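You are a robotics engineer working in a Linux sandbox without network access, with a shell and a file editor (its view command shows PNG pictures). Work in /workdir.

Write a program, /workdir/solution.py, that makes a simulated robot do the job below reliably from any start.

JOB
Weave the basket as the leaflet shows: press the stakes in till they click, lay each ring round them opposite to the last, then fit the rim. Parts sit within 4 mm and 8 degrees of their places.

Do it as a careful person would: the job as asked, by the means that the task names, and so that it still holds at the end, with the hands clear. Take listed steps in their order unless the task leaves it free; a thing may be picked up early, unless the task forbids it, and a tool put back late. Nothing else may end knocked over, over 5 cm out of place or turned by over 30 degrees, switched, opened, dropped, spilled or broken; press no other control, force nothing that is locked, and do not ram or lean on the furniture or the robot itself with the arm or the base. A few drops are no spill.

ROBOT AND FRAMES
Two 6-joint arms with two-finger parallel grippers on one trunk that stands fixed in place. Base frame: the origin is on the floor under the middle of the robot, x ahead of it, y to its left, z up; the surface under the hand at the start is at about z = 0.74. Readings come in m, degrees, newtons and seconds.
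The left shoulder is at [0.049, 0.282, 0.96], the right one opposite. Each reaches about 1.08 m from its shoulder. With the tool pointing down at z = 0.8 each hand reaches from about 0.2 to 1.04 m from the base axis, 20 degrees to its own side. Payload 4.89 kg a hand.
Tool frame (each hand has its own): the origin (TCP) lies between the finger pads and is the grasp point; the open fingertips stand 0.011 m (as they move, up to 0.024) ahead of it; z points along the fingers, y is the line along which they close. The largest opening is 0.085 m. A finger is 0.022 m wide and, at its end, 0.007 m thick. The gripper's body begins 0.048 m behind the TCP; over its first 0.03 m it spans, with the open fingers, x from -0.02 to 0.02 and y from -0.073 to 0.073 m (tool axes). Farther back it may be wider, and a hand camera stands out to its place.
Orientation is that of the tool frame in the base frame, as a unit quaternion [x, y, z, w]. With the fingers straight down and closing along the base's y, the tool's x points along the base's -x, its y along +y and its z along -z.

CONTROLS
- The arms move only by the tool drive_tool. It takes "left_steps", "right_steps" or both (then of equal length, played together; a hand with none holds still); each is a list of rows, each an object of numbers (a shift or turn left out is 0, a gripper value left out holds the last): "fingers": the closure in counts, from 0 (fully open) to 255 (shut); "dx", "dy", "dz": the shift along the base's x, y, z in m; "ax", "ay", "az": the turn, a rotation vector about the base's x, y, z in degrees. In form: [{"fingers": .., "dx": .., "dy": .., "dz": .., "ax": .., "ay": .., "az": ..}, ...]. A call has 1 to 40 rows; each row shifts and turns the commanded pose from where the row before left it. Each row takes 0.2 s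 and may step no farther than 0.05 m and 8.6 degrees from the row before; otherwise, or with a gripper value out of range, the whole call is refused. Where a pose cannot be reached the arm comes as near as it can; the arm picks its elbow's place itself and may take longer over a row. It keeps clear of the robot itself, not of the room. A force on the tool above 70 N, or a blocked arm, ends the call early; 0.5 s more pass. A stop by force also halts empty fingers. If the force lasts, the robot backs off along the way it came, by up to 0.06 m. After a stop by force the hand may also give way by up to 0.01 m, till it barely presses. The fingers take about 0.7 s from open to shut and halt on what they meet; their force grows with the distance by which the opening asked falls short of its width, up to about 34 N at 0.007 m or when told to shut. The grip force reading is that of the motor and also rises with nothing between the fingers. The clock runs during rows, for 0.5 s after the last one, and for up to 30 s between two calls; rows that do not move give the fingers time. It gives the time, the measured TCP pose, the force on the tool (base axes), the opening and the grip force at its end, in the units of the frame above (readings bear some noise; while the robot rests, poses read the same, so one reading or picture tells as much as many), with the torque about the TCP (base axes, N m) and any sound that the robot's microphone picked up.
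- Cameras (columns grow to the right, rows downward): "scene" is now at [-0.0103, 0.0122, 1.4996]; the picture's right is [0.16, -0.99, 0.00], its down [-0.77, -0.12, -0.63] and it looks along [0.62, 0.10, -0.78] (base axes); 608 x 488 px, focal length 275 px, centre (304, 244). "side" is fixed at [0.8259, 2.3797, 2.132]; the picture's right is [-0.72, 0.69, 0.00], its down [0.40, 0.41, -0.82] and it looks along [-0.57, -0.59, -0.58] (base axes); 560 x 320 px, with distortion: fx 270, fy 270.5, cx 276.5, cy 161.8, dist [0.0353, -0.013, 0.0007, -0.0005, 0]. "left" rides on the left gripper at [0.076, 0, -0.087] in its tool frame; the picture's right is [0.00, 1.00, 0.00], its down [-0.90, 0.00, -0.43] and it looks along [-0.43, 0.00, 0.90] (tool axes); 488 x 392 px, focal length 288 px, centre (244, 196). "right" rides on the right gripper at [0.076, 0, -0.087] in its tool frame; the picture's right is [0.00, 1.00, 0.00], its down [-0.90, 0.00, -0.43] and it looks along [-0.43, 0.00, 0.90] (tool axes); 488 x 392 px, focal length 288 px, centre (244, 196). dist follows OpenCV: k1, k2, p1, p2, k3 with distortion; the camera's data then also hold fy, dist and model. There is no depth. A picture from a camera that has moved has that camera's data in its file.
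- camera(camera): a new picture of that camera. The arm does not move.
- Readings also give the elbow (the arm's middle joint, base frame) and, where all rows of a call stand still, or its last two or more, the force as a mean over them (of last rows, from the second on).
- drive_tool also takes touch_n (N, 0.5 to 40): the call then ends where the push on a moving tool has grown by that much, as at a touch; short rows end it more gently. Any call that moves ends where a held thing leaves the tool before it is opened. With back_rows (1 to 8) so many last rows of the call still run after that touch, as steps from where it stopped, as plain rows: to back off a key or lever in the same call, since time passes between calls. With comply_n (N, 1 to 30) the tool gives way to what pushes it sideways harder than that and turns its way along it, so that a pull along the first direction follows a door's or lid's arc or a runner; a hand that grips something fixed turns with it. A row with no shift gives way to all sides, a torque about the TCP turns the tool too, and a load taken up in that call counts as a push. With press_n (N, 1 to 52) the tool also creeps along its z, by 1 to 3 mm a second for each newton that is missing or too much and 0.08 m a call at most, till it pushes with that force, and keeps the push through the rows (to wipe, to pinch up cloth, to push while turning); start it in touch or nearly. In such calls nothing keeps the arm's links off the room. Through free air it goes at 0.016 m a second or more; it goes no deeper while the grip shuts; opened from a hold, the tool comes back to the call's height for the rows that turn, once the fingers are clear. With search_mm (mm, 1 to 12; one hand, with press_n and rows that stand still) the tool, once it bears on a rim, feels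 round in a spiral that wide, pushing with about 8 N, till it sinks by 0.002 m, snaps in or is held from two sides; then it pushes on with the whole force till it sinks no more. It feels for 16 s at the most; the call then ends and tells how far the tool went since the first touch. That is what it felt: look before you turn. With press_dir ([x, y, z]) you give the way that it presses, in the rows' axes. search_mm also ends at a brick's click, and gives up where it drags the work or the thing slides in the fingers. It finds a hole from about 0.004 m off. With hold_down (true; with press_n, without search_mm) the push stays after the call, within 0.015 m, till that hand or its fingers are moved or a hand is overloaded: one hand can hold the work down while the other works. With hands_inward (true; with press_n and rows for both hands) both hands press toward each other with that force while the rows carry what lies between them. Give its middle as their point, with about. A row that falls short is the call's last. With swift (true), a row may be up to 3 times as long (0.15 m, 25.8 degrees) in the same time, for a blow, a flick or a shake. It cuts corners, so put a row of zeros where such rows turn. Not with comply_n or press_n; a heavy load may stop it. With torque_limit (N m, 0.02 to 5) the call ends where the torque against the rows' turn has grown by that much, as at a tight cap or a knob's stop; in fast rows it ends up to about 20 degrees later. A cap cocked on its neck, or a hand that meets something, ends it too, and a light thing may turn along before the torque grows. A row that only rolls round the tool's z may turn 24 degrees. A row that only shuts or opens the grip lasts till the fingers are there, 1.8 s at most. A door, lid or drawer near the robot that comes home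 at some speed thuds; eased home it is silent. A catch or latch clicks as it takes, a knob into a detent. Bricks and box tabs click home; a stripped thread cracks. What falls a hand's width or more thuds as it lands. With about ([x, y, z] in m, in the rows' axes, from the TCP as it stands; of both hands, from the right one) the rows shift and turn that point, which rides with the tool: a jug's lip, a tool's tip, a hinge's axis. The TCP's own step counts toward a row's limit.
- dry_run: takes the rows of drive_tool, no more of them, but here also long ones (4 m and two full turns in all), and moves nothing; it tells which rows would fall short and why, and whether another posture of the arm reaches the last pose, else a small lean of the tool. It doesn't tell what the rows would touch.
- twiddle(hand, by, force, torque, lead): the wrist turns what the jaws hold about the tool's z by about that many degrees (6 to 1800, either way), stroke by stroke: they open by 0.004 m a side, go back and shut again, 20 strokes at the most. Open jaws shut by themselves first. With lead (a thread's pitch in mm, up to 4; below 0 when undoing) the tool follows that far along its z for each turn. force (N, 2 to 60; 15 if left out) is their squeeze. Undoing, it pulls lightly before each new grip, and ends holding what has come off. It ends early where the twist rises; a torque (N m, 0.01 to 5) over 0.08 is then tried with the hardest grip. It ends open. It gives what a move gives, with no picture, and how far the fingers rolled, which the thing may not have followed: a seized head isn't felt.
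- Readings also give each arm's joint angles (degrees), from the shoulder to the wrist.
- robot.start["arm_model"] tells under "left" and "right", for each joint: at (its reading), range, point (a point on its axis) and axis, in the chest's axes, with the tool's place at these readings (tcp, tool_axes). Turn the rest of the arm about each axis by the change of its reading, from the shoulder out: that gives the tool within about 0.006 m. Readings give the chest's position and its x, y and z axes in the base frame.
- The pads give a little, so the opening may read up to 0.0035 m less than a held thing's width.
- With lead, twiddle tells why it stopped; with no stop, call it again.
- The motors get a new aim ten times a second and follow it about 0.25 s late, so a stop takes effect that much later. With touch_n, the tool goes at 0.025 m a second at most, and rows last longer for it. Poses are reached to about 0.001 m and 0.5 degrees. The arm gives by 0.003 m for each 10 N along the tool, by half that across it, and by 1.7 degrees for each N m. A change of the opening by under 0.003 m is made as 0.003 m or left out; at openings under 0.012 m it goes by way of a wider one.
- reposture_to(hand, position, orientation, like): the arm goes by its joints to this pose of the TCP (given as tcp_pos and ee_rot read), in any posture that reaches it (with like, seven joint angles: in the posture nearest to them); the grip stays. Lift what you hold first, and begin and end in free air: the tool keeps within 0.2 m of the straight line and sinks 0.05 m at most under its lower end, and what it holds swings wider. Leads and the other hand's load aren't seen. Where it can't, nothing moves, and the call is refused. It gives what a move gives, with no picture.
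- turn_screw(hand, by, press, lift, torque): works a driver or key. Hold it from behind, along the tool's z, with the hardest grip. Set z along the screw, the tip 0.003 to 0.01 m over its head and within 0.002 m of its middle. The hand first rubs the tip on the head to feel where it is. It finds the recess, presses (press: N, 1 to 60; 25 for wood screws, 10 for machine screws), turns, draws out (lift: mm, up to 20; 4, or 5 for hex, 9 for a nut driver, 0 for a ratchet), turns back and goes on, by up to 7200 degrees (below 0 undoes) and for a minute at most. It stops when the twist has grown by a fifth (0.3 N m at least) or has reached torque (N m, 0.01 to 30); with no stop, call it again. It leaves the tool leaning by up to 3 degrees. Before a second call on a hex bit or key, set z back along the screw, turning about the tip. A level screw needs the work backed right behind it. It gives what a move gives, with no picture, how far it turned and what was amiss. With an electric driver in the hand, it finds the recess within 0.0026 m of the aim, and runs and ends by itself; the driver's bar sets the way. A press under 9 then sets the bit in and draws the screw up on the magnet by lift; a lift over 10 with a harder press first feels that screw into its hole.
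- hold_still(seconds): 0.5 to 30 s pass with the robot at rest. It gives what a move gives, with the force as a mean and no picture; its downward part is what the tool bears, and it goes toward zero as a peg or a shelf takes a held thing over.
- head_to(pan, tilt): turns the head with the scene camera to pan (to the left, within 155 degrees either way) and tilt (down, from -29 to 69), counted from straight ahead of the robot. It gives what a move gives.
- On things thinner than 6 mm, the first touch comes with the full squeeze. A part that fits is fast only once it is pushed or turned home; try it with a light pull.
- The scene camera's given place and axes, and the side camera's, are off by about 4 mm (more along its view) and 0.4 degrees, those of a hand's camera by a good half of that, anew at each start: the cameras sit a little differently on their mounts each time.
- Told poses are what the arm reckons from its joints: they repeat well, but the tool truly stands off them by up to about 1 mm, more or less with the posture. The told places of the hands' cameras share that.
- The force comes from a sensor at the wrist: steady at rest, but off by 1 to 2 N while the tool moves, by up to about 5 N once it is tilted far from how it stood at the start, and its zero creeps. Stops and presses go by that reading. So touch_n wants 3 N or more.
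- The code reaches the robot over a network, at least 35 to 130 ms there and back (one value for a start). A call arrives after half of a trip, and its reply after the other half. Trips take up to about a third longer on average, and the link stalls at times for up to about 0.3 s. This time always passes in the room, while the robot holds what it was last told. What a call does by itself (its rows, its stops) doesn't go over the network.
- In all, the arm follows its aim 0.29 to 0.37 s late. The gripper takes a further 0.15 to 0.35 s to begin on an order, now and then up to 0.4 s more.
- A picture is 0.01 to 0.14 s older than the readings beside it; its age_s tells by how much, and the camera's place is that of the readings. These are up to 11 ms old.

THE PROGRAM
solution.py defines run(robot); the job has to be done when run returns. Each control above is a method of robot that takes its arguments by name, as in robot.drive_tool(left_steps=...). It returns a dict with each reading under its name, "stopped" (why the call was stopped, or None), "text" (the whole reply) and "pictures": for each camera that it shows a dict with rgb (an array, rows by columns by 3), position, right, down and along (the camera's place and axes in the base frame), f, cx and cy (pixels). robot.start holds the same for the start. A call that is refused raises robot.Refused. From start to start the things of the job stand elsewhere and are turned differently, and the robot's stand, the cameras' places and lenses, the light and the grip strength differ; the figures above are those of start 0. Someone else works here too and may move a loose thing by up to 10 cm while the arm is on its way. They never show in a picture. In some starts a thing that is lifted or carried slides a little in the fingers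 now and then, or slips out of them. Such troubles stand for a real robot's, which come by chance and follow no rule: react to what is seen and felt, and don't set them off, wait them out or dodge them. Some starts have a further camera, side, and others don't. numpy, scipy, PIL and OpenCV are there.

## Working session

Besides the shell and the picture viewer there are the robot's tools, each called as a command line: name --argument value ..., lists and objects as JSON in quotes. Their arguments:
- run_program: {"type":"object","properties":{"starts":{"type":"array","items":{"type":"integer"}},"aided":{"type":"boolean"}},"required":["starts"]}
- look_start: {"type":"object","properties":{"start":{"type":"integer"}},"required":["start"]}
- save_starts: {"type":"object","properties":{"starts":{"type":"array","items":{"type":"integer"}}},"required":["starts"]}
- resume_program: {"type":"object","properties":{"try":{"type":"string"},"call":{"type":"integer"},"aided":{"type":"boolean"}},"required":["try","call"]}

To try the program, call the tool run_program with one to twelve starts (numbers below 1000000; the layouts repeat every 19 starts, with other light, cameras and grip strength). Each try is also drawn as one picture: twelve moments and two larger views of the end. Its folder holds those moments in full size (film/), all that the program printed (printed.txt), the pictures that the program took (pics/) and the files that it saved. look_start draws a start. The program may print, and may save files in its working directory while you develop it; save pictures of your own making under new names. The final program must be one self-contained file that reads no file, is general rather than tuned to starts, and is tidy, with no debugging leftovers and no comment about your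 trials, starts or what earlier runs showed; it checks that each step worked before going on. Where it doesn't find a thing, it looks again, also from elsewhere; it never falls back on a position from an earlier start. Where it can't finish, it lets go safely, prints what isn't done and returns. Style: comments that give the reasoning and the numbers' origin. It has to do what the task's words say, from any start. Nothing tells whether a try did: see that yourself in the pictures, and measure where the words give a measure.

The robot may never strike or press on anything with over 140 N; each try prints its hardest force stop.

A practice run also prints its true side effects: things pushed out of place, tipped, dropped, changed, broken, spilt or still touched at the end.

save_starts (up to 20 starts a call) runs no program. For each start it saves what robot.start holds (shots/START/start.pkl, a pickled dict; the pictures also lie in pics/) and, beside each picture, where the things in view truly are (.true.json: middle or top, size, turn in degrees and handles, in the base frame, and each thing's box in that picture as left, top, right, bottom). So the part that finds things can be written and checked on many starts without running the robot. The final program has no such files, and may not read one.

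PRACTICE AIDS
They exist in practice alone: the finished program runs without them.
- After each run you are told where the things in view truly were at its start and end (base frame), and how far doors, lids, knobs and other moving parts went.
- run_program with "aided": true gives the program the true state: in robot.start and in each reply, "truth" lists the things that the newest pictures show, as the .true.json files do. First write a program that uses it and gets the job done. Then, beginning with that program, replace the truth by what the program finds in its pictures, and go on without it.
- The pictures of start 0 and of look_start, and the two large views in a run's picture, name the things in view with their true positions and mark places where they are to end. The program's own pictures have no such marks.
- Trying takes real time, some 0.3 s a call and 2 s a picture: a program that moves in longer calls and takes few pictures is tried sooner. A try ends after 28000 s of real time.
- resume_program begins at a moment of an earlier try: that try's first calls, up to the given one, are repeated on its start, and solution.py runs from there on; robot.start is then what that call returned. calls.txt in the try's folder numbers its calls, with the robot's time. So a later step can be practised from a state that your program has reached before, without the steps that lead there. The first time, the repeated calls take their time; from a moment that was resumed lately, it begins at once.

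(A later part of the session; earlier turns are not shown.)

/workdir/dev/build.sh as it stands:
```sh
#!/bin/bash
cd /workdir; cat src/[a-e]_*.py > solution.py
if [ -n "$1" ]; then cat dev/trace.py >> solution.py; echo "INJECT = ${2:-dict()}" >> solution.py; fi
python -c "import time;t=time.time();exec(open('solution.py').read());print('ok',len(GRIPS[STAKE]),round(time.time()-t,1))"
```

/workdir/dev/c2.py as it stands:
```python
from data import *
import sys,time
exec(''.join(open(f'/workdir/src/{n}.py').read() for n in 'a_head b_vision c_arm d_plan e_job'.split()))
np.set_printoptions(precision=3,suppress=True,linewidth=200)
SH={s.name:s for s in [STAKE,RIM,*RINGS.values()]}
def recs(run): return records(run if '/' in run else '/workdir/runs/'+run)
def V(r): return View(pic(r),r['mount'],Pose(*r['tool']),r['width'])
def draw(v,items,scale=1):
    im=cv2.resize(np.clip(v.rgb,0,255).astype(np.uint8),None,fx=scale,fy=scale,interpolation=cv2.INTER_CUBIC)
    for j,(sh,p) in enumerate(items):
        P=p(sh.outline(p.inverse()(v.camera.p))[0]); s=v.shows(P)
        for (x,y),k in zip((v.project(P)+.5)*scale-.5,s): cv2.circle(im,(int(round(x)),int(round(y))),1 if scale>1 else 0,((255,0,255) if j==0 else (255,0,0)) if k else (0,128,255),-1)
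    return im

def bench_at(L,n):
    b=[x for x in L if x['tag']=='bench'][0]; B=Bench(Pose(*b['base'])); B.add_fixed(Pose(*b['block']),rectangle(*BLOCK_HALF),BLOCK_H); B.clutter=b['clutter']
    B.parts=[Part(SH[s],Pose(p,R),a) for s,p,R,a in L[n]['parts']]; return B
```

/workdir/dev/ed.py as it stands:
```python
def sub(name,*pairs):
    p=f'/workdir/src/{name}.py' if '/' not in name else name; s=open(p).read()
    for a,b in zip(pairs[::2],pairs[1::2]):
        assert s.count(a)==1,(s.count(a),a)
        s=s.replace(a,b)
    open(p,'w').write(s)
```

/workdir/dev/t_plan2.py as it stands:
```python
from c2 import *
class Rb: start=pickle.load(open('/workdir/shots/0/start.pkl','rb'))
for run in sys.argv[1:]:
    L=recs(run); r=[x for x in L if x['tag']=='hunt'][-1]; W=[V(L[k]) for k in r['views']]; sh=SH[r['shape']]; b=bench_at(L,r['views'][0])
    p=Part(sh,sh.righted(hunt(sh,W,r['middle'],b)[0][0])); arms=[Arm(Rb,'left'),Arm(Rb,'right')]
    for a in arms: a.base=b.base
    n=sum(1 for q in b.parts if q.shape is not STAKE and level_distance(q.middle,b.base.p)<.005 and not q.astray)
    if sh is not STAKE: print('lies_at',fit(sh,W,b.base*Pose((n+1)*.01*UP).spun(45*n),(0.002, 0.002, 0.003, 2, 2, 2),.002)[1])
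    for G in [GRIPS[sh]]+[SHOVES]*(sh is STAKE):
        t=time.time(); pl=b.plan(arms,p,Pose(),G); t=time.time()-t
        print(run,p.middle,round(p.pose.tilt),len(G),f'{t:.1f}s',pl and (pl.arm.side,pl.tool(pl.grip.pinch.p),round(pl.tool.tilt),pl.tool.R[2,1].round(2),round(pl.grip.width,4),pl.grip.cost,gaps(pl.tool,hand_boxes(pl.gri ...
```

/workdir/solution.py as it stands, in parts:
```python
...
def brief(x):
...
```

run_program --starts '[2,3,4,6]' --aided true

```text
start 2: the program crashed; ended at 0 s after 0 calls; force stops 0; side effects: none; picture: runs/013_start2/film.png
truly, at the start (base frame, m): orange wavy ring middle [0.482, 0.222, 0.745], turned -101.0 degrees; orange wavy ring middle [0.54, -0.148, 0.745], turned -45.0 degrees; white wavy ring middle [0.66, 0.383, 0.745], turned -83.0 degrees; green wavy ring middle [0.66, -0.022, 0.745], turned -52.0 degrees; green wavy ring middle [0.474, 0.01, 0.745], turned -79.0 degrees; white wavy ring middle [0.531, 0.37, 0.745], turned -52.0 degrees; orange wavy ring middle [0.66, -0.147, 0.745], turned -97.0 degrees; orange wavy ring middle [0.66, 0.257, 0.745], turned -45.0 degrees; basket rim middle [0.757, 0.119, 0.744], turned -83.0 degrees; rolled paper stake middle [0.758, -0.038, 0.802], turned 90.0 degrees; rolled paper stake middle [0.758, -0.078, 0.802], turned 90.0 degrees; rolled paper stake middle [0.758, -0.118, 0.802], turned 90.0 degrees; rolled paper stake middle [0.758, -0.158, 0.801], turned 90.0 degrees; rolled paper stake middle [0.802, -0.077, 0.802], turned 90.0 degrees; rolled paper stake middle [0.802, -0.117, 0.802], turned 90.0 degrees; rolled paper stake middle [0.802, -0.158, 0.801], turned 90.0 degrees
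truly, at the end (base frame, m): orange wavy ring middle [0.482, 0.222, 0.745], turned -101.0 degrees; orange wavy ring middle [0.54, -0.148, 0.745], turned -45.0 degrees; white wavy ring middle [0.66, 0.383, 0.745], turned -83.0 degrees; green wavy ring middle [0.66, -0.022, 0.745], turned -52.0 degrees; green wavy ring middle [0.474, 0.01, 0.745], turned -79.0 degrees; white wavy ring middle [0.531, 0.37, 0.745], turned -52.0 degrees; orange wavy ring middle [0.66, -0.147, 0.745], turned -97.0 degrees; orange wavy ring middle [0.66, 0.257, 0.745], turned -45.0 degrees; basket rim middle [0.757, 0.119, 0.744], turned -83.0 degrees; rolled paper stake middle [0.758, -0.038, 0.802], turned 90.0 degrees; rolled paper stake middle [0.758, -0.078, 0.802], turned 90.0 degrees; rolled paper stake middle [0.758, -0.118, 0.802], turned 90.0 degrees; rolled paper stake middle [0.758, -0.158, 0.801], turned 90.0 degrees; rolled paper stake middle [0.802, -0.077, 0.802], turned 90.0 degrees; rolled paper stake middle [0.802, -0.117, 0.802], turned 90.0 degrees; rolled paper stake middle [0.802, -0.158, 0.801], turned 90.0 degrees
Traceback (most recent call last):
  File "solution.py", line 900, in <module>
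    GRIPS = {STAKE: roomy(STAKE, stake_grips()), RIM: roomy(RIM, rim_grips()),
                    ~~~~~^^^^^^^^^^^^^^^^^^^^^^
  File "solution.py", line 897, in roomy
    Pose(), hand_boxes(grip.width, grip.opening)[3:], grip.held(shape.body)).min()]
                                                                             ~~~^^
ValueError: zero-size array to reduction operation minimum which has no identity

start 3: the program crashed; ended at 0 s after 0 calls; force stops 0; side effects: none; picture: runs/013_start3/film.png
truly, at the start (base frame, m): orange wavy ring middle [0.623, 0.255, 0.745], turned -87.0 degrees; orange wavy ring middle [0.64, -0.148, 0.745], turned -45.0 degrees; white wavy ring middle [0.76, 0.389, 0.745], turned -84.0 degrees; green wavy ring middle [0.76, -0.022, 0.745], turned -52.0 degrees; green wavy ring middle [0.533, 0.017, 0.745], turned -63.0 degrees; white wavy ring middle [0.64, 0.382, 0.745], turned -38.0 degrees; orange wavy ring middle [0.76, -0.147, 0.745], turned -97.0 degrees; orange wavy ring middle [0.782, 0.256, 0.745], turned -61.0 degrees; basket rim middle [0.857, 0.112, 0.744], turned -90.0 degrees; rolled paper stake middle [0.858, -0.038, 0.802], turned 90.0 degrees; rolled paper stake middle [0.858, -0.078, 0.802], turned 90.0 degrees; rolled paper stake middle [0.858, -0.118, 0.802], turned 90.0 degrees; rolled paper stake middle [0.858, -0.158, 0.801], turned 90.0 degrees; rolled paper stake middle [0.902, -0.038, 0.802], turned 90.0 degrees; rolled paper stake middle [0.902, -0.077, 0.802], turned 90.0 degrees; rolled paper stake middle [0.902, -0.117, 0.802], turned 90.0 degrees
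truly, at the end (base frame, m): orange wavy ring middle [0.623, 0.255, 0.745], turned -87.0 degrees; orange wavy ring middle [0.64, -0.148, 0.745], turned -45.0 degrees; white wavy ring middle [0.76, 0.389, 0.745], turned -84.0 degrees; green wavy ring middle [0.76, -0.022, 0.745], turned -52.0 degrees; green wavy ring middle [0.533, 0.017, 0.745], turned -63.0 degrees; white wavy ring middle [0.64, 0.382, 0.745], turned -38.0 degrees; orange wavy ring middle [0.76, -0.147, 0.745], turned -97.0 degrees; orange wavy ring middle [0.782, 0.256, 0.745], turned -61.0 degrees; basket rim middle [0.857, 0.112, 0.744], turned -90.0 degrees; rolled paper stake middle [0.858, -0.038, 0.802], turned 90.0 degrees; rolled paper stake middle [0.858, -0.078, 0.802], turned 90.0 degrees; rolled paper stake middle [0.858, -0.118, 0.802], turned 90.0 degrees; rolled paper stake middle [0.858, -0.158, 0.801], turned 90.0 degrees; rolled paper stake middle [0.902, -0.038, 0.802], turned 90.0 degrees; rolled paper stake middle [0.902, -0.077, 0.802], turned 90.0 degrees; rolled paper stake middle [0.902, -0.117, 0.802], turned 90.0 degrees
Traceback (most recent call last):
  File "solution.py", line 900, in <module>
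    GRIPS = {STAKE: roomy(STAKE, stake_grips()), RIM: roomy(RIM, rim_grips()),
                    ~~~~~^^^^^^^^^^^^^^^^^^^^^^
  File "solution.py", line 897, in roomy
    Pose(), hand_boxes(grip.width, grip.opening)[3:], grip.held(shape.body)).min()]
                                                                             ~~~^^
ValueError: zero-size array to reduction operation minimum which has no identity

start 4: the program crashed; ended at 0 s after 0 calls; force stops 0; side effects: none; picture: runs/013_start4/film.png
truly, at the start (base frame, m): orange wavy ring middle [0.532, 0.239, 0.745], turned -84.0 degrees; orange wavy ring middle [0.59, -0.148, 0.745], turned -45.0 degrees; white wavy ring middle [0.71, 0.383, 0.745], turned -83.0 degrees; green wavy ring middle [0.71, -0.022, 0.745], turned -52.0 degrees; green wavy ring middle [0.501, 0.021, 0.745], turned -70.0 degrees; white wavy ring middle [0.549, 0.378, 0.745], turned -47.0 degrees; orange wavy ring middle [0.71, -0.147, 0.745], turned -97.0 degrees; orange wavy ring middle [0.712, 0.257, 0.745], turned -46.0 degrees; basket rim middle [0.81, 0.117, 0.744], turned -80.0 degrees; rolled paper stake middle [0.808, -0.038, 0.802], turned 90.0 degrees; rolled paper stake middle [0.808, -0.078, 0.802], turned 90.0 degrees; rolled paper stake middle [0.808, -0.118, 0.802], turned 90.0 degrees; rolled paper stake middle [0.808, -0.158, 0.801], turned 90.0 degrees; rolled paper stake middle [0.852, -0.038, 0.802], turned 90.0 degrees; rolled paper stake middle [0.852, -0.077, 0.802], turned 90.0 degrees; rolled paper stake middle [0.852, -0.117, 0.802], turned 90.0 degrees
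truly, at the end (base frame, m): orange wavy ring middle [0.532, 0.239, 0.745], turned -84.0 degrees; orange wavy ring middle [0.59, -0.148, 0.745], turned -45.0 degrees; white wavy ring middle [0.71, 0.383, 0.745], turned -83.0 degrees; green wavy ring middle [0.71, -0.022, 0.745], turned -52.0 degrees; green wavy ring middle [0.501, 0.021, 0.745], turned -70.0 degrees; white wavy ring middle [0.549, 0.378, 0.745], turned -47.0 degrees; orange wavy ring middle [0.71, -0.147, 0.745], turned -97.0 degrees; orange wavy ring middle [0.712, 0.257, 0.745], turned -46.0 degrees; basket rim middle [0.81, 0.117, 0.744], turned -80.0 degrees; rolled paper stake middle [0.808, -0.038, 0.802], turned 90.0 degrees; rolled paper stake middle [0.808, -0.078, 0.802], turned 90.0 degrees; rolled paper stake middle [0.808, -0.118, 0.802], turned 90.0 degrees; rolled paper stake middle [0.808, -0.158, 0.801], turned 90.0 degrees; rolled paper stake middle [0.852, -0.038, 0.802], turned 90.0 degrees; rolled paper stake middle [0.852, -0.077, 0.802], turned 90.0 degrees; rolled paper stake middle [0.852, -0.117, 0.802], turned 90.0 degrees
Traceback (most recent call last):
  File "solution.py", line 900, in <module>
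    GRIPS = {STAKE: roomy(STAKE, stake_grips()), RIM: roomy(RIM, rim_grips()),
                    ~~~~~^^^^^^^^^^^^^^^^^^^^^^
  File "solution.py", line 897, in roomy
    Pose(), hand_boxes(grip.width, grip.opening)[3:], grip.held(shape.body)).min()]
                                                                             ~~~^^
ValueError: zero-size array to reduction operation minimum which has no identity

start 6: the program crashed; ended at 0 s after 0 calls; force stops 0; side effects: none; picture: runs/013_start6/film.png
truly, at the start (base frame, m): orange wavy ring middle [0.625, 0.152, 0.745], turned -97.0 degrees; orange wavy ring middle [0.624, -0.248, 0.745], turned -51.0 degrees; white wavy ring middle [0.782, 0.292, 0.745], turned -87.0 degrees; green wavy ring middle [0.764, -0.118, 0.745], turned -169.0 degrees; green wavy ring middle [0.567, -0.089, 0.745], turned -120.0 degrees; white wavy ring middle [0.603, 0.281, 0.745], turned -26.0 degrees; orange wavy ring middle [0.757, -0.256, 0.745], turned -93.0 degrees; orange wavy ring middle [0.802, 0.155, 0.745], turned -70.0 degrees; basket rim middle [0.847, 0.016, 0.744], turned -81.0 degrees; rolled paper stake middle [0.858, -0.137, 0.802], turned 90.0 degrees; rolled paper stake middle [0.858, -0.177, 0.802], turned 90.0 degrees; rolled paper stake middle [0.858, -0.217, 0.802], turned 90.0 degrees; rolled paper stake middle [0.858, -0.257, 0.801], turned 90.0 degrees; rolled paper stake middle [0.902, -0.137, 0.802], turned 90.0 degrees; rolled paper stake middle [0.902, -0.177, 0.802], turned 90.0 degrees; rolled paper stake middle [0.902, -0.217, 0.802], turned 90.0 degrees
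truly, at the end (base frame, m): orange wavy ring middle [0.625, 0.152, 0.745], turned -97.0 degrees; orange wavy ring middle [0.624, -0.248, 0.745], turned -51.0 degrees; white wavy ring middle [0.782, 0.292, 0.745], turned -87.0 degrees; green wavy ring middle [0.764, -0.118, 0.745], turned -169.0 degrees; green wavy ring middle [0.567, -0.089, 0.745], turned -120.0 degrees; white wavy ring middle [0.603, 0.281, 0.745], turned -26.0 degrees; orange wavy ring middle [0.757, -0.256, 0.745], turned -93.0 degrees; orange wavy ring middle [0.802, 0.155, 0.745], turned -70.0 degrees; basket rim middle [0.847, 0.016, 0.744], turned -81.0 degrees; rolled paper stake middle [0.858, -0.137, 0.802], turned 90.0 degrees; rolled paper stake middle [0.858, -0.177, 0.802], turned 90.0 degrees; rolled paper stake middle [0.858, -0.217, 0.802], turned 90.0 degrees; rolled paper stake middle [0.858, -0.257, 0.801], turned 90.0 degrees; rolled paper stake middle [0.902, -0.137, 0.802], turned 90.0 degrees; rolled paper stake middle [0.902, -0.177, 0.802], turned 90.0 degrees; rolled paper stake middle [0.902, -0.217, 0.802], turned 90.0 degrees
Traceback (most recent call last):
  File "solution.py", line 900, in <module>
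    GRIPS = {STAKE: roomy(STAKE, stake_grips()), RIM: roomy(RIM, rim_grips()),
                    ~~~~~^^^^^^^^^^^^^^^^^^^^^^
  File "solution.py", line 897, in roomy
    Pose(), hand_boxes(grip.width, grip.opening)[3:], grip.held(shape.body)).min()]
                                                                             ~~~^^
ValueError: zero-size array to reduction operation minimum which has no identity
```

```bash
cd /workdir; for r in runs/013*; do echo $r; dev/brief.sh $(basename $r) | grep -v "^stake: [lr]\( b-\?[0-9]\)\? p1[0-9] presT$\|: [lr]\( b-\?[0-9]\)\? threT is_lT$"; done
```

```text
runs/013_start2
runs/013_start3
runs/013_start4
runs/013_start6Traceback (most recent call last):
  File "<stdin>", line 3, in <module>
FileNotFoundError: [Errno 2] No such file or directory: '/workdir/runs/013_start2/log.txt'
Traceback (most recent call last):
  File "<stdin>", line 3, in <module>
FileNotFoundError: [Errno 2] No such file or directory: '/workdir/runs/013_start3/log.txt'
Traceback (most recent call last):
  File "<stdin>", line 3, in <module>
FileNotFoundError: [Errno 2] No such file or directory: '/workdir/runs/013_start4/log.txt'
Traceback (most recent call last):
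  File "<stdin>", line 3, in <module>
FileNotFoundError: [Errno 2] No such file or directory: '/workdir/runs/013_start6/log.txt'
```

```bash
cd /workdir && PYTHONPATH=dev python - <<'E'
from ed import sub
sub('d_plan','grip.held(shape.body)).min()]','grip.held(shape.body)).min(initial=1.0)]')
E
cat > dev/odd.sh <<'E'
#!/bin/bash
cd /workdir; for r in runs/$1*; do echo "== $r"; dev/brief.sh $(basename $r) | sed 's/ b-\?[01]\b//g; s/(c1.5 a30 h.091 T)//' | grep -v "^stake: [lr] p1\?[0-9] presT$\|: [lr] threT is_lT$"; done; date
E
chmod +x dev/odd.sh; dev/build.sh dev "dict(stake=.15,ring=.6,rim=1,oracle=1,budget=800)"; python -m pyflakes solution.py 2>&1 | head; cd dev; python t_plan2.py 012_start7 012_start8 012_start13 012_start14 | cut -c1-150
```

```text
ok 753 1.0
python3.13: No module named pyflakes
lies_at 0.3662210292748714
012_start7 [ 0.761 -0.015  0.825] 53 177 0.2s ('left', array([0.752, 0.013, 0.857]), 154, np.float64(-0.18), np.float64(0.0112), 0.6666666666666666, a
lies_at 0.38302532806891726
012_start8 [0.629 0.188 0.833] 56 177 0.2s ('left', array([0.646, 0.165, 0.87 ]), 172, np.float64(0.07), np.float64(0.0112), 0.6666666666666666, array
lies_at 0.24469452980410056
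012_start13 [0.658 0.106 0.79 ] 35 177 0.1s ('left', array([0.669, 0.12 , 0.777]), 145, np.float64(-0.35), 0.076, 0.0, array([0.005, 0.009, 0.017, 0.0
012_start14 [0.845 0.025 0.744] 90 753 1.0s None
012_start14 [0.845 0.025 0.744] 90 48 0.1s ('left', array([0.812, 0.093, 0.744]), 165, np.float64(-0.19), 0.0, 0.0, array([0.016, 0.012, 0.022, 0.014,
```

run_program --starts '[2,3,4,6]' --aided true

```text
start 2: the program ran to its end; ended at 972 s after 473 calls; force stops 0; side effects: none; picture: runs/014_start2/film.png
truly, at the start (base frame, m): orange wavy ring middle [0.482, 0.222, 0.745], turned -101.0 degrees; orange wavy ring middle [0.54, -0.148, 0.745], turned -45.0 degrees; white wavy ring middle [0.66, 0.383, 0.745], turned -83.0 degrees; green wavy ring middle [0.66, -0.022, 0.745], turned -52.0 degrees; green wavy ring middle [0.474, 0.01, 0.745], turned -79.0 degrees; white wavy ring middle [0.531, 0.37, 0.745], turned -52.0 degrees; orange wavy ring middle [0.66, -0.147, 0.745], turned -97.0 degrees; orange wavy ring middle [0.66, 0.257, 0.745], turned -45.0 degrees; basket rim middle [0.757, 0.119, 0.744], turned -83.0 degrees; rolled paper stake middle [0.758, -0.038, 0.802], turned 90.0 degrees; rolled paper stake middle [0.758, -0.078, 0.802], turned 90.0 degrees; rolled paper stake middle [0.758, -0.118, 0.802], turned 90.0 degrees; rolled paper stake middle [0.758, -0.158, 0.801], turned 90.0 degrees; rolled paper stake middle [0.802, -0.077, 0.802], turned 90.0 degrees; rolled paper stake middle [0.802, -0.117, 0.802], turned 90.0 degrees; rolled paper stake middle [0.802, -0.158, 0.801], turned 90.0 degrees
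truly, at the end (base frame, m): orange wavy ring middle [0.607, 0.117, 0.783], turned 43.0 degrees; orange wavy ring middle [0.54, -0.148, 0.745], turned -45.0 degrees; white wavy ring middle [0.66, 0.383, 0.745], turned -83.0 degrees; green wavy ring middle [0.629, 0.091, 0.793], turned -44.0 degrees; green wavy ring middle [0.474, 0.01, 0.745], turned -79.0 degrees; white wavy ring middle [0.606, 0.116, 0.793], turned -92.0 degrees; orange wavy ring middle [0.607, 0.118, 0.773], turned -92.0 degrees; orange wavy ring middle [0.66, 0.257, 0.745], turned -45.0 degrees; basket rim middle [0.757, 0.119, 0.744], turned -83.0 degrees; rolled paper stake middle [0.578, 0.146, 0.812], turned 74.0 degrees; rolled paper stake middle [0.577, 0.089, 0.812], turned 118.0 degrees; rolled paper stake middle [0.565, 0.118, 0.812], turned -14.0 degrees; tea light body middle [0.52, -0.397, 0.747], turned -90.0 degrees; coin cell middle [0.52, -0.327, 0.756], turned -90.0 degrees; flame cap middle [0.52, -0.258, 0.755], turned 90.0 degrees; folded yellow t-shirt middle [0.59, 0.566, 0.771], turned -89.0 degrees
HUNTMISS 25 [0.578, 0.099, 0.772] 90
HUNTMISS 42 [0.623, 0.066, 0.771] 70
HUNTMISS 80 [0.629, 0.091, 0.793] 44
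HUNTMISS 86 [0.629, 0.091, 0.793] 44
HUNTMISS 98 [0.629, 0.091, 0.793] 44
Stopped: the green ring is not to be found.  Not fitted: green ring, green ring, white ring, orange ring, orange ring, rim
{'drive': 348, 'pick': 16, 'poke': 14, 'injected': 4, 'seek': 5, 'hunt': 14, 'gauge': 4, 'set_aside': 1} cpu 76

start 3: the program ran to its end; ended at 916 s after 450 calls; force stops 0; side effects: none; picture: runs/014_start3/film.png
truly, at the start (base frame, m): orange wavy ring middle [0.623, 0.255, 0.745], turned -87.0 degrees; orange wavy ring middle [0.64, -0.148, 0.745], turned -45.0 degrees; white wavy ring middle [0.76, 0.389, 0.745], turned -84.0 degrees; green wavy ring middle [0.76, -0.022, 0.745], turned -52.0 degrees; green wavy ring middle [0.533, 0.017, 0.745], turned -63.0 degrees; white wavy ring middle [0.64, 0.382, 0.745], turned -38.0 degrees; orange wavy ring middle [0.76, -0.147, 0.745], turned -97.0 degrees; orange wavy ring middle [0.782, 0.256, 0.745], turned -61.0 degrees; basket rim middle [0.857, 0.112, 0.744], turned -90.0 degrees; rolled paper stake middle [0.858, -0.038, 0.802], turned 90.0 degrees; rolled paper stake middle [0.858, -0.078, 0.802], turned 90.0 degrees; rolled paper stake middle [0.858, -0.118, 0.802], turned 90.0 degrees; rolled paper stake middle [0.858, -0.158, 0.801], turned 90.0 degrees; rolled paper stake middle [0.902, -0.038, 0.802], turned 90.0 degrees; rolled paper stake middle [0.902, -0.077, 0.802], turned 90.0 degrees; rolled paper stake middle [0.902, -0.117, 0.802], turned 90.0 degrees
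truly, at the end (base frame, m): orange wavy ring middle [0.706, 0.116, 0.783], turned -45.0 degrees; orange wavy ring middle [0.707, 0.117, 0.773], turned 1.0 degrees; white wavy ring middle [0.704, 0.117, 0.822], turned -134.0 degrees; green wavy ring middle [0.706, 0.118, 0.803], turned -44.0 degrees; green wavy ring middle [0.704, 0.117, 0.813], turned -90.0 degrees; white wavy ring middle [0.706, 0.116, 0.793], turned -179.0 degrees; orange wavy ring middle [0.705, 0.117, 0.832], turned -90.0 degrees; orange wavy ring middle [0.704, 0.117, 0.842], turned -45.0 degrees; basket rim middle [0.705, 0.117, 0.851], turned 1.0 degrees; rolled paper stake middle [0.677, 0.145, 0.812], turned 60.0 degrees; rolled paper stake middle [0.705, 0.157, 0.812], turned 135.0 degrees; rolled paper stake middle [0.677, 0.089, 0.812], turned -165.0 degrees; rolled paper stake middle [0.706, 0.077, 0.812], turned 105.0 degrees; rolled paper stake middle [0.665, 0.117, 0.812], turned 165.0 degrees; rolled paper stake middle [0.733, 0.146, 0.812], turned 14.0 degrees; rolled paper stake middle [0.745, 0.117, 0.812], turned -164.0 degrees
HUNTMISS 60 [0.723, 0.162, 0.793] 58
HUNTMISS 78 [0.748, 0.118, 0.837] 77
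Done: eight stakes clicked in; eight rings and the rim seen in their places.
{'drive': 369, 'pick': 22, 'poke': 12, 'gauge': 2, 'injected': 4, 'seek': 5, 'hunt': 3, 'set_aside': 1} cpu 35

start 4: the program ran to its end; ended at 958 s after 512 calls; force stops 0; side effects: none; picture: runs/014_start4/film.png
truly, at the start (base frame, m): orange wavy ring middle [0.532, 0.239, 0.745], turned -84.0 degrees; orange wavy ring middle [0.59, -0.148, 0.745], turned -45.0 degrees; white wavy ring middle [0.71, 0.383, 0.745], turned -83.0 degrees; green wavy ring middle [0.71, -0.022, 0.745], turned -52.0 degrees; green wavy ring middle [0.501, 0.021, 0.745], turned -70.0 degrees; white wavy ring middle [0.549, 0.378, 0.745], turned -47.0 degrees; orange wavy ring middle [0.71, -0.147, 0.745], turned -97.0 degrees; orange wavy ring middle [0.712, 0.257, 0.745], turned -46.0 degrees; basket rim middle [0.81, 0.117, 0.744], turned -80.0 degrees; rolled paper stake middle [0.808, -0.038, 0.802], turned 90.0 degrees; rolled paper stake middle [0.808, -0.078, 0.802], turned 90.0 degrees; rolled paper stake middle [0.808, -0.118, 0.802], turned 90.0 degrees; rolled paper stake middle [0.808, -0.158, 0.801], turned 90.0 degrees; rolled paper stake middle [0.852, -0.038, 0.802], turned 90.0 degrees; rolled paper stake middle [0.852, -0.077, 0.802], turned 90.0 degrees; rolled paper stake middle [0.852, -0.117, 0.802], turned 90.0 degrees
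truly, at the end (base frame, m): orange wavy ring middle [0.655, 0.118, 0.842], turned -44.0 degrees; orange wavy ring middle [0.655, 0.117, 0.773], turned 90.0 degrees; white wavy ring middle [0.655, 0.117, 0.793], turned -88.0 degrees; green wavy ring middle [0.654, 0.117, 0.803], turned -44.0 degrees; green wavy ring middle [0.653, 0.117, 0.813], turned -88.0 degrees; white wavy ring middle [0.653, 0.117, 0.822], turned -44.0 degrees; orange wavy ring middle [0.654, 0.117, 0.783], turned -133.0 degrees; orange wavy ring middle [0.654, 0.117, 0.832], turned -179.0 degrees; basket rim middle [0.655, 0.117, 0.851], turned -44.0 degrees; rolled paper stake middle [0.626, 0.145, 0.812], turned 76.0 degrees; rolled paper stake middle [0.654, 0.158, 0.812], turned 61.0 degrees; rolled paper stake middle [0.627, 0.089, 0.812], turned -163.0 degrees; rolled paper stake middle [0.655, 0.078, 0.812], turned 107.0 degrees; rolled paper stake middle [0.615, 0.117, 0.812], turned 166.0 degrees; rolled paper stake middle [0.682, 0.147, 0.812], turned 16.0 degrees; rolled paper stake middle [0.695, 0.119, 0.812], turned -164.0 degrees
SLIPPED [ 0.7385 -0.0541  0.901 ] 0.068
SLIPPED [0.5207 0.0128 0.829 ] 0.0696
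Done: eight stakes clicked in; eight rings and the rim seen in their places.
{'drive': 408, 'pick': 26, 'poke': 12, 'gauge': 2, 'injected': 5, 'seek': 9, 'hunt': 4, 'set_aside': 1} cpu 42

start 6: the program ran to its end; ended at 1163 s after 566 calls; force stops 0; side effects: none; picture: runs/014_start6/film.png
truly, at the start (base frame, m): orange wavy ring middle [0.625, 0.152, 0.745], turned -97.0 degrees; orange wavy ring middle [0.624, -0.248, 0.745], turned -51.0 degrees; white wavy ring middle [0.782, 0.292, 0.745], turned -87.0 degrees; green wavy ring middle [0.764, -0.118, 0.745], turned -169.0 degrees; green wavy ring middle [0.567, -0.089, 0.745], turned -120.0 degrees; white wavy ring middle [0.603, 0.281, 0.745], turned -26.0 degrees; orange wavy ring middle [0.757, -0.256, 0.745], turned -93.0 degrees; orange wavy ring middle [0.802, 0.155, 0.745], turned -70.0 degrees; basket rim middle [0.847, 0.016, 0.744], turned -81.0 degrees; rolled paper stake middle [0.858, -0.137, 0.802], turned 90.0 degrees; rolled paper stake middle [0.858, -0.177, 0.802], turned 90.0 degrees; rolled paper stake middle [0.858, -0.217, 0.802], turned 90.0 degrees; rolled paper stake middle [0.858, -0.257, 0.801], turned 90.0 degrees; rolled paper stake middle [0.902, -0.137, 0.802], turned 90.0 degrees; rolled paper stake middle [0.902, -0.177, 0.802], turned 90.0 degrees; rolled paper stake middle [0.902, -0.217, 0.802], turned 90.0 degrees
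truly, at the end (base frame, m): orange wavy ring middle [0.706, 0.016, 0.773], turned -91.0 degrees; orange wavy ring middle [0.706, 0.016, 0.833], turned 0.0 degrees; white wavy ring middle [0.706, 0.018, 0.823], turned -136.0 degrees; green wavy ring middle [0.705, 0.016, 0.813], turned 178.0 degrees; green wavy ring middle [0.706, 0.017, 0.803], turned 44.0 degrees; white wavy ring middle [0.706, 0.016, 0.793], turned -91.0 degrees; orange wavy ring middle [0.705, 0.017, 0.783], turned 135.0 degrees; orange wavy ring middle [0.725, 0.051, 0.814], turned -38.0 degrees; basket rim middle [0.847, 0.016, 0.744], turned -81.0 degrees; rolled paper stake middle [0.677, 0.046, 0.812], turned 134.0 degrees; rolled paper stake middle [0.706, 0.057, 0.812], turned 135.0 degrees; rolled paper stake middle [0.665, 0.018, 0.812], turned 164.0 degrees; rolled paper stake middle [0.734, 0.045, 0.812], turned 89.0 degrees; rolled paper stake middle [0.733, -0.011, 0.812], turned 134.0 degrees; tea light body middle [0.62, -0.497, 0.747], turned -90.0 degrees; yellow painting t-shirt middle [0.612, 0.746, 0.772], its own corners (two of the hem, then the upper outer ends) [[0.691, 0.751, 0.741], [0.619, 0.742, 0.741], [0.562, 0.845, 0.741], [0.666, 0.67, 0.741]], the middle of its top edge [0.528, 0.769, 0.745], 20% lying open
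HUNTMISS 87 [0.721, 0.053, 0.82] 73
HUNTMISS 94 [0.725, 0.051, 0.814] 73
HUNTMISS 100 [0.725, 0.051, 0.814] 73
HUNTMISS 106 [0.725, 0.051, 0.814] 73
HUNTMISS 112 [0.725, 0.051, 0.814] 73
HUNTMISS 118 [0.725, 0.051, 0.814] 73
Stopped: the orange ring is not to be found.  Not fitted: orange ring, rim
{'drive': 431, 'pick': 25, 'poke': 10, 'gauge': 1, 'set_aside': 4, 'injected': 6, 'seek': 10, 'hunt': 15} cpu 74
```

```bash
cd /workdir; dev/odd.sh 014
```

```text
== runs/014_start2
stake: r DROP H1.73t89 @[.576 .099 .772] t89 y-30 l(c1.0 a45 h.074 T) r(c.7 a60 h.096 T) p0 GT p11 presT
stake: r p0 p0 GT p12 presT
stake: r DROP H1.78t70 @[.623 .063 .770] t70 y107 r(c.5 a60 h.074 T) p0 GT p12 presT
stake: r p-1 p-1 GT p12 presT
orange ring: l DROP H.65t27 @[.557 .166 .767] t27 y-122 l(c.0 a0 h-.003 F) nopick aside @[.447 .206 .749] t0 y1 l threT is_lT
green ring: l DROP H1.62t43 H1.64t43 H.46t43 H1.68t43 H.34t3 H.50t35 H.34t25 H- H- H- H- Trouble('the green ring is not to be found')
== runs/014_start3
stake: r p2 p0 GT p11 presT
stake: r p0 p0 GT p11 presT
green ring: l DROP H.63t54 @[.710 .041 .775] t54 y144 r threT is_lT
white ring: l DROP H1.73t57 @[.725 .165 .795] t57 y96 l threT is_lT
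orange ring: l DROP @[.732 .005 .749] t0 y-47 l threT is_lT
rim: l DROP H1.47t76 @[.752 .117 .837] t76 y3 l(c1.0 a90 h-.003 F) nopick aside @[.693 .286 .747] t0 y-10 l threT is_lT
== runs/014_start4
stake: r p0 p0 GT p12 presT
stake: r p0 p0 GT p12 presT
orange ring: r DROP @[.627 .002 .750] t0 y-21 l threT is_lT
orange ring: l DROP H.67t22 @[.680 .095 .781] t22 y-48 l(c.0 a0 h-.003 F) l threT is_lT
green ring: l gone nopick @[.717 -.051 .750] t0 y38 l SLIP[.738 -.054 .901] FORCE! @[.737 -.051 .750] t0 y32 l threT is_lT
green ring: l SLIP[.520 .012 .829] FORCE! @[.504 .020 .750] t0 y19 l threT is_lT
orange ring: l DROP H.76t23 @[.700 .188 .763] t23 y110 l threT is_lT
orange ring: l DROP H.75t51 @[.606 .159 .818] t51 y40 l(c.3 a30 h-.003 F) nopick aside @[.494 .092 .750] t0 y-37 l threT is_lT
rim: l DROP H.86t0 @[.669 .118 .875] t0 y88 l threT is_lT
== runs/014_start6
stake: r p-15 p-15 GT p11 presT
orange ring: r r(c.0 a0 h-.003 F) nopick aside DROP @[.587 .127 .749] t0 y-36 l threT is_lT
orange ring: r r(c.0 a0 h-.003 F) nopick aside @[.531 .062 .749] t0 y-0 r r(c.0 a0 h-.003 F) nopick aside @[.529 .060 .749] t0 y-0 r r(c.0 a0 h-.003 F) nopick aside @[.528 .061 .749] t0 y-0 r threT is_lT
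green ring: l DROP H.85t14 @[.621 -.043 .760] t14 y15 l threT is_lT
green ring: l DROP @[.753 -.093 .749] t0 y7 l threT is_lT
white ring: l DROP H.56t59 H.77t58 @[.725 .063 .800] t58 y51 l threT is_lT
orange ring: r DROP @[.653 -.169 .749] t0 y-40 r threT is_lT
orange ring: l DROP H1.60t73 @[.723 .057 .821] t73 y106 l(c.5 a35 h-.003 F) nopick H1.67t72 H1.65t73 H1.79t72 H1.64t73 H1.42t73 H.53t14 H.52t45 H- H.33t40 H.56t90 H.31t131 Trouble('the orange ring is not to be found')
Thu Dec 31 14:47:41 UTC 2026
```

```bash
cd /workdir && ls && wc -l src/* && cat src/a_head.py
```

```text
dev
pics
runs
shots
solution.py
src
start0
v
  131 src/a_head.py
  547 src/b_vision.py
  125 src/c_arm.py
  268 src/d_plan.py
  471 src/e_job.py
 1542 total
"""Weave the basket: press in eight stakes, lay eight wavy rings, fit the rim.

Every part is found by fitting its known outline to the edges in a picture.  The
hand cameras are first calibrated on the holes of the base, because they sit
about 2 mm off their told place and a stake has only about 1 mm to spare.  A held
part is measured again just before it is put down, since it may have slid.
Units are metres and degrees, in the robot's base frame unless said otherwise.
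"""
import itertools
import operator
from collections import namedtuple

import cv2
import numpy as np
from scipy.ndimage import gaussian_filter, map_coordinates
from scipy.optimize import least_squares
from scipy.spatial import cKDTree
from scipy.spatial.transform import Rotation

# The leaflet's steps 3 to 10, from the bottom up.  Its first ring passes outside
# the stake at the front.
RING_ORDER = ("orange", "orange", "white", "green", "green", "white", "orange", "orange")

# The kit's sizes, measured in rectified close-up pictures.
TABLE_Z = 0.74              # as told; refined from the base's measured height
BASE_H = 0.028              # top of the base above the table
BASE_R = 0.053
STAND_R = 0.066             # the wider step under the base
CIRCLE_R = 0.040            # the eight holes of base and rim lie on this circle
HOLE_DEPTH = 0.012
STAKE_L, STAKE_R, STAKE_POINT = 0.111, 0.0035, 0.008
RING_WAVE, RING_WALL, RING_H = 0.00625, 0.0024, 0.010   # radius: CIRCLE_R + WAVE cos 4a
RIM_IN, RIM_OUT, RIM_H, RIM_HOLE_R = 0.030, 0.050, 0.008, 0.0042
BLOCK_HALF = (0.036, 0.075)  # the block that the stakes come in
BLOCK_H, BLOCK_FLOOR = 0.026, 0.006
BLOCK_SLOTS = [(x, y) for x in (-0.022, 0.022) for y in (0.06, 0.02, -0.02, -0.06)]

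# The robot, from its description and its arm model.
MAX_OPEN = 0.0853
CAMERA_AT = np.array([0.076, 0.0, -0.087])      # tool frame
CAMERA_AXIS = np.array([-0.43, 0.0, 0.903])
FINGERS_DOWN = np.diag([-1.0, 1.0, -1.0])
UP = np.array([0.0, 0.0, 1.0])
REACH = 0.810               # shoulder to wrist; the two links span 0.817
CLEAR_Z = TABLE_Z + 0.19    # the tallest things that a hand passes over stand 0.145 high


class Trouble(Exception):
    """A step cannot be done; the text says which."""


class Slipped(Exception):
    """The held part has left the fingers."""


# ---------------------------------------------------------------- geometry

def turn(axis, degrees):
    return Rotation.from_euler(axis, degrees, degrees=True).as_matrix()


def heading(degrees):
    """Level unit vector(s) at that angle from the x axis."""
    a = np.radians(degrees)
    return np.stack([np.cos(a), np.sin(a), np.zeros_like(a)], -1)


def bearing(vector):
    return float(np.degrees(np.arctan2(vector[1], vector[0])))


def wrap(angle, period=360.0):
    return (angle + period / 2) % period - period / 2


def unit(v):
    return v / np.maximum(np.linalg.norm(v, axis=-1, keepdims=True), 1e-12)


def level_distance(a, b):
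    return np.linalg.norm((np.asarray(a) - b)[..., :2], axis=-1)


def hand_axes(yaw, lean=0.0):
    """Tool axes with the fingers down, then swung by lean toward the direction yaw.

    The camera is on the side facing away from yaw."""
    return turn("z", yaw) @ turn("y", -lean) @ FINGERS_DOWN


class Pose:
    """A place p and axes R; a * b chains two, a(points) maps points out of it."""

    def __init__(self, p=(0.0, 0.0, 0.0), R=np.eye(3)):
        self.p, self.R = np.array(p, float), np.array(R, float)

    def __mul__(self, other):
        return Pose(self(other.p), self.R @ other.R)

    def __call__(self, points):
        return np.asarray(points) @ self.R.T + self.p

    def inverse(self):
        return Pose(-self.R.T @ self.p, self.R.T)

    def shifted(self, shift):
        return Pose(self.p + shift, self.R)

    def at_height(self, z):
        return Pose([self.p[0], self.p[1], z], self.R)

    def nudged(self, step):
        """Moved in its own axes by three shifts and a rotation vector."""
        return self * Pose(step[:3], Rotation.from_rotvec(step[3:], degrees=True).as_matrix())

    def spun(self, degrees):
        return Pose(self.p, self.R @ turn("z", degrees))

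    def angle_to(self, other):
        return float(np.degrees(Rotation.from_matrix(self.R.T @ other.R).magnitude()))

    @property
    def yaw(self):
        """The turn about the vertical, read from the y axis, which is kept about level."""
        return wrap(bearing(self.R[:, 1]) - 90.0)

    @property
    def tilt(self):
        return float(np.degrees(np.arccos(np.clip(self.R[2, 2], -1, 1))))
```

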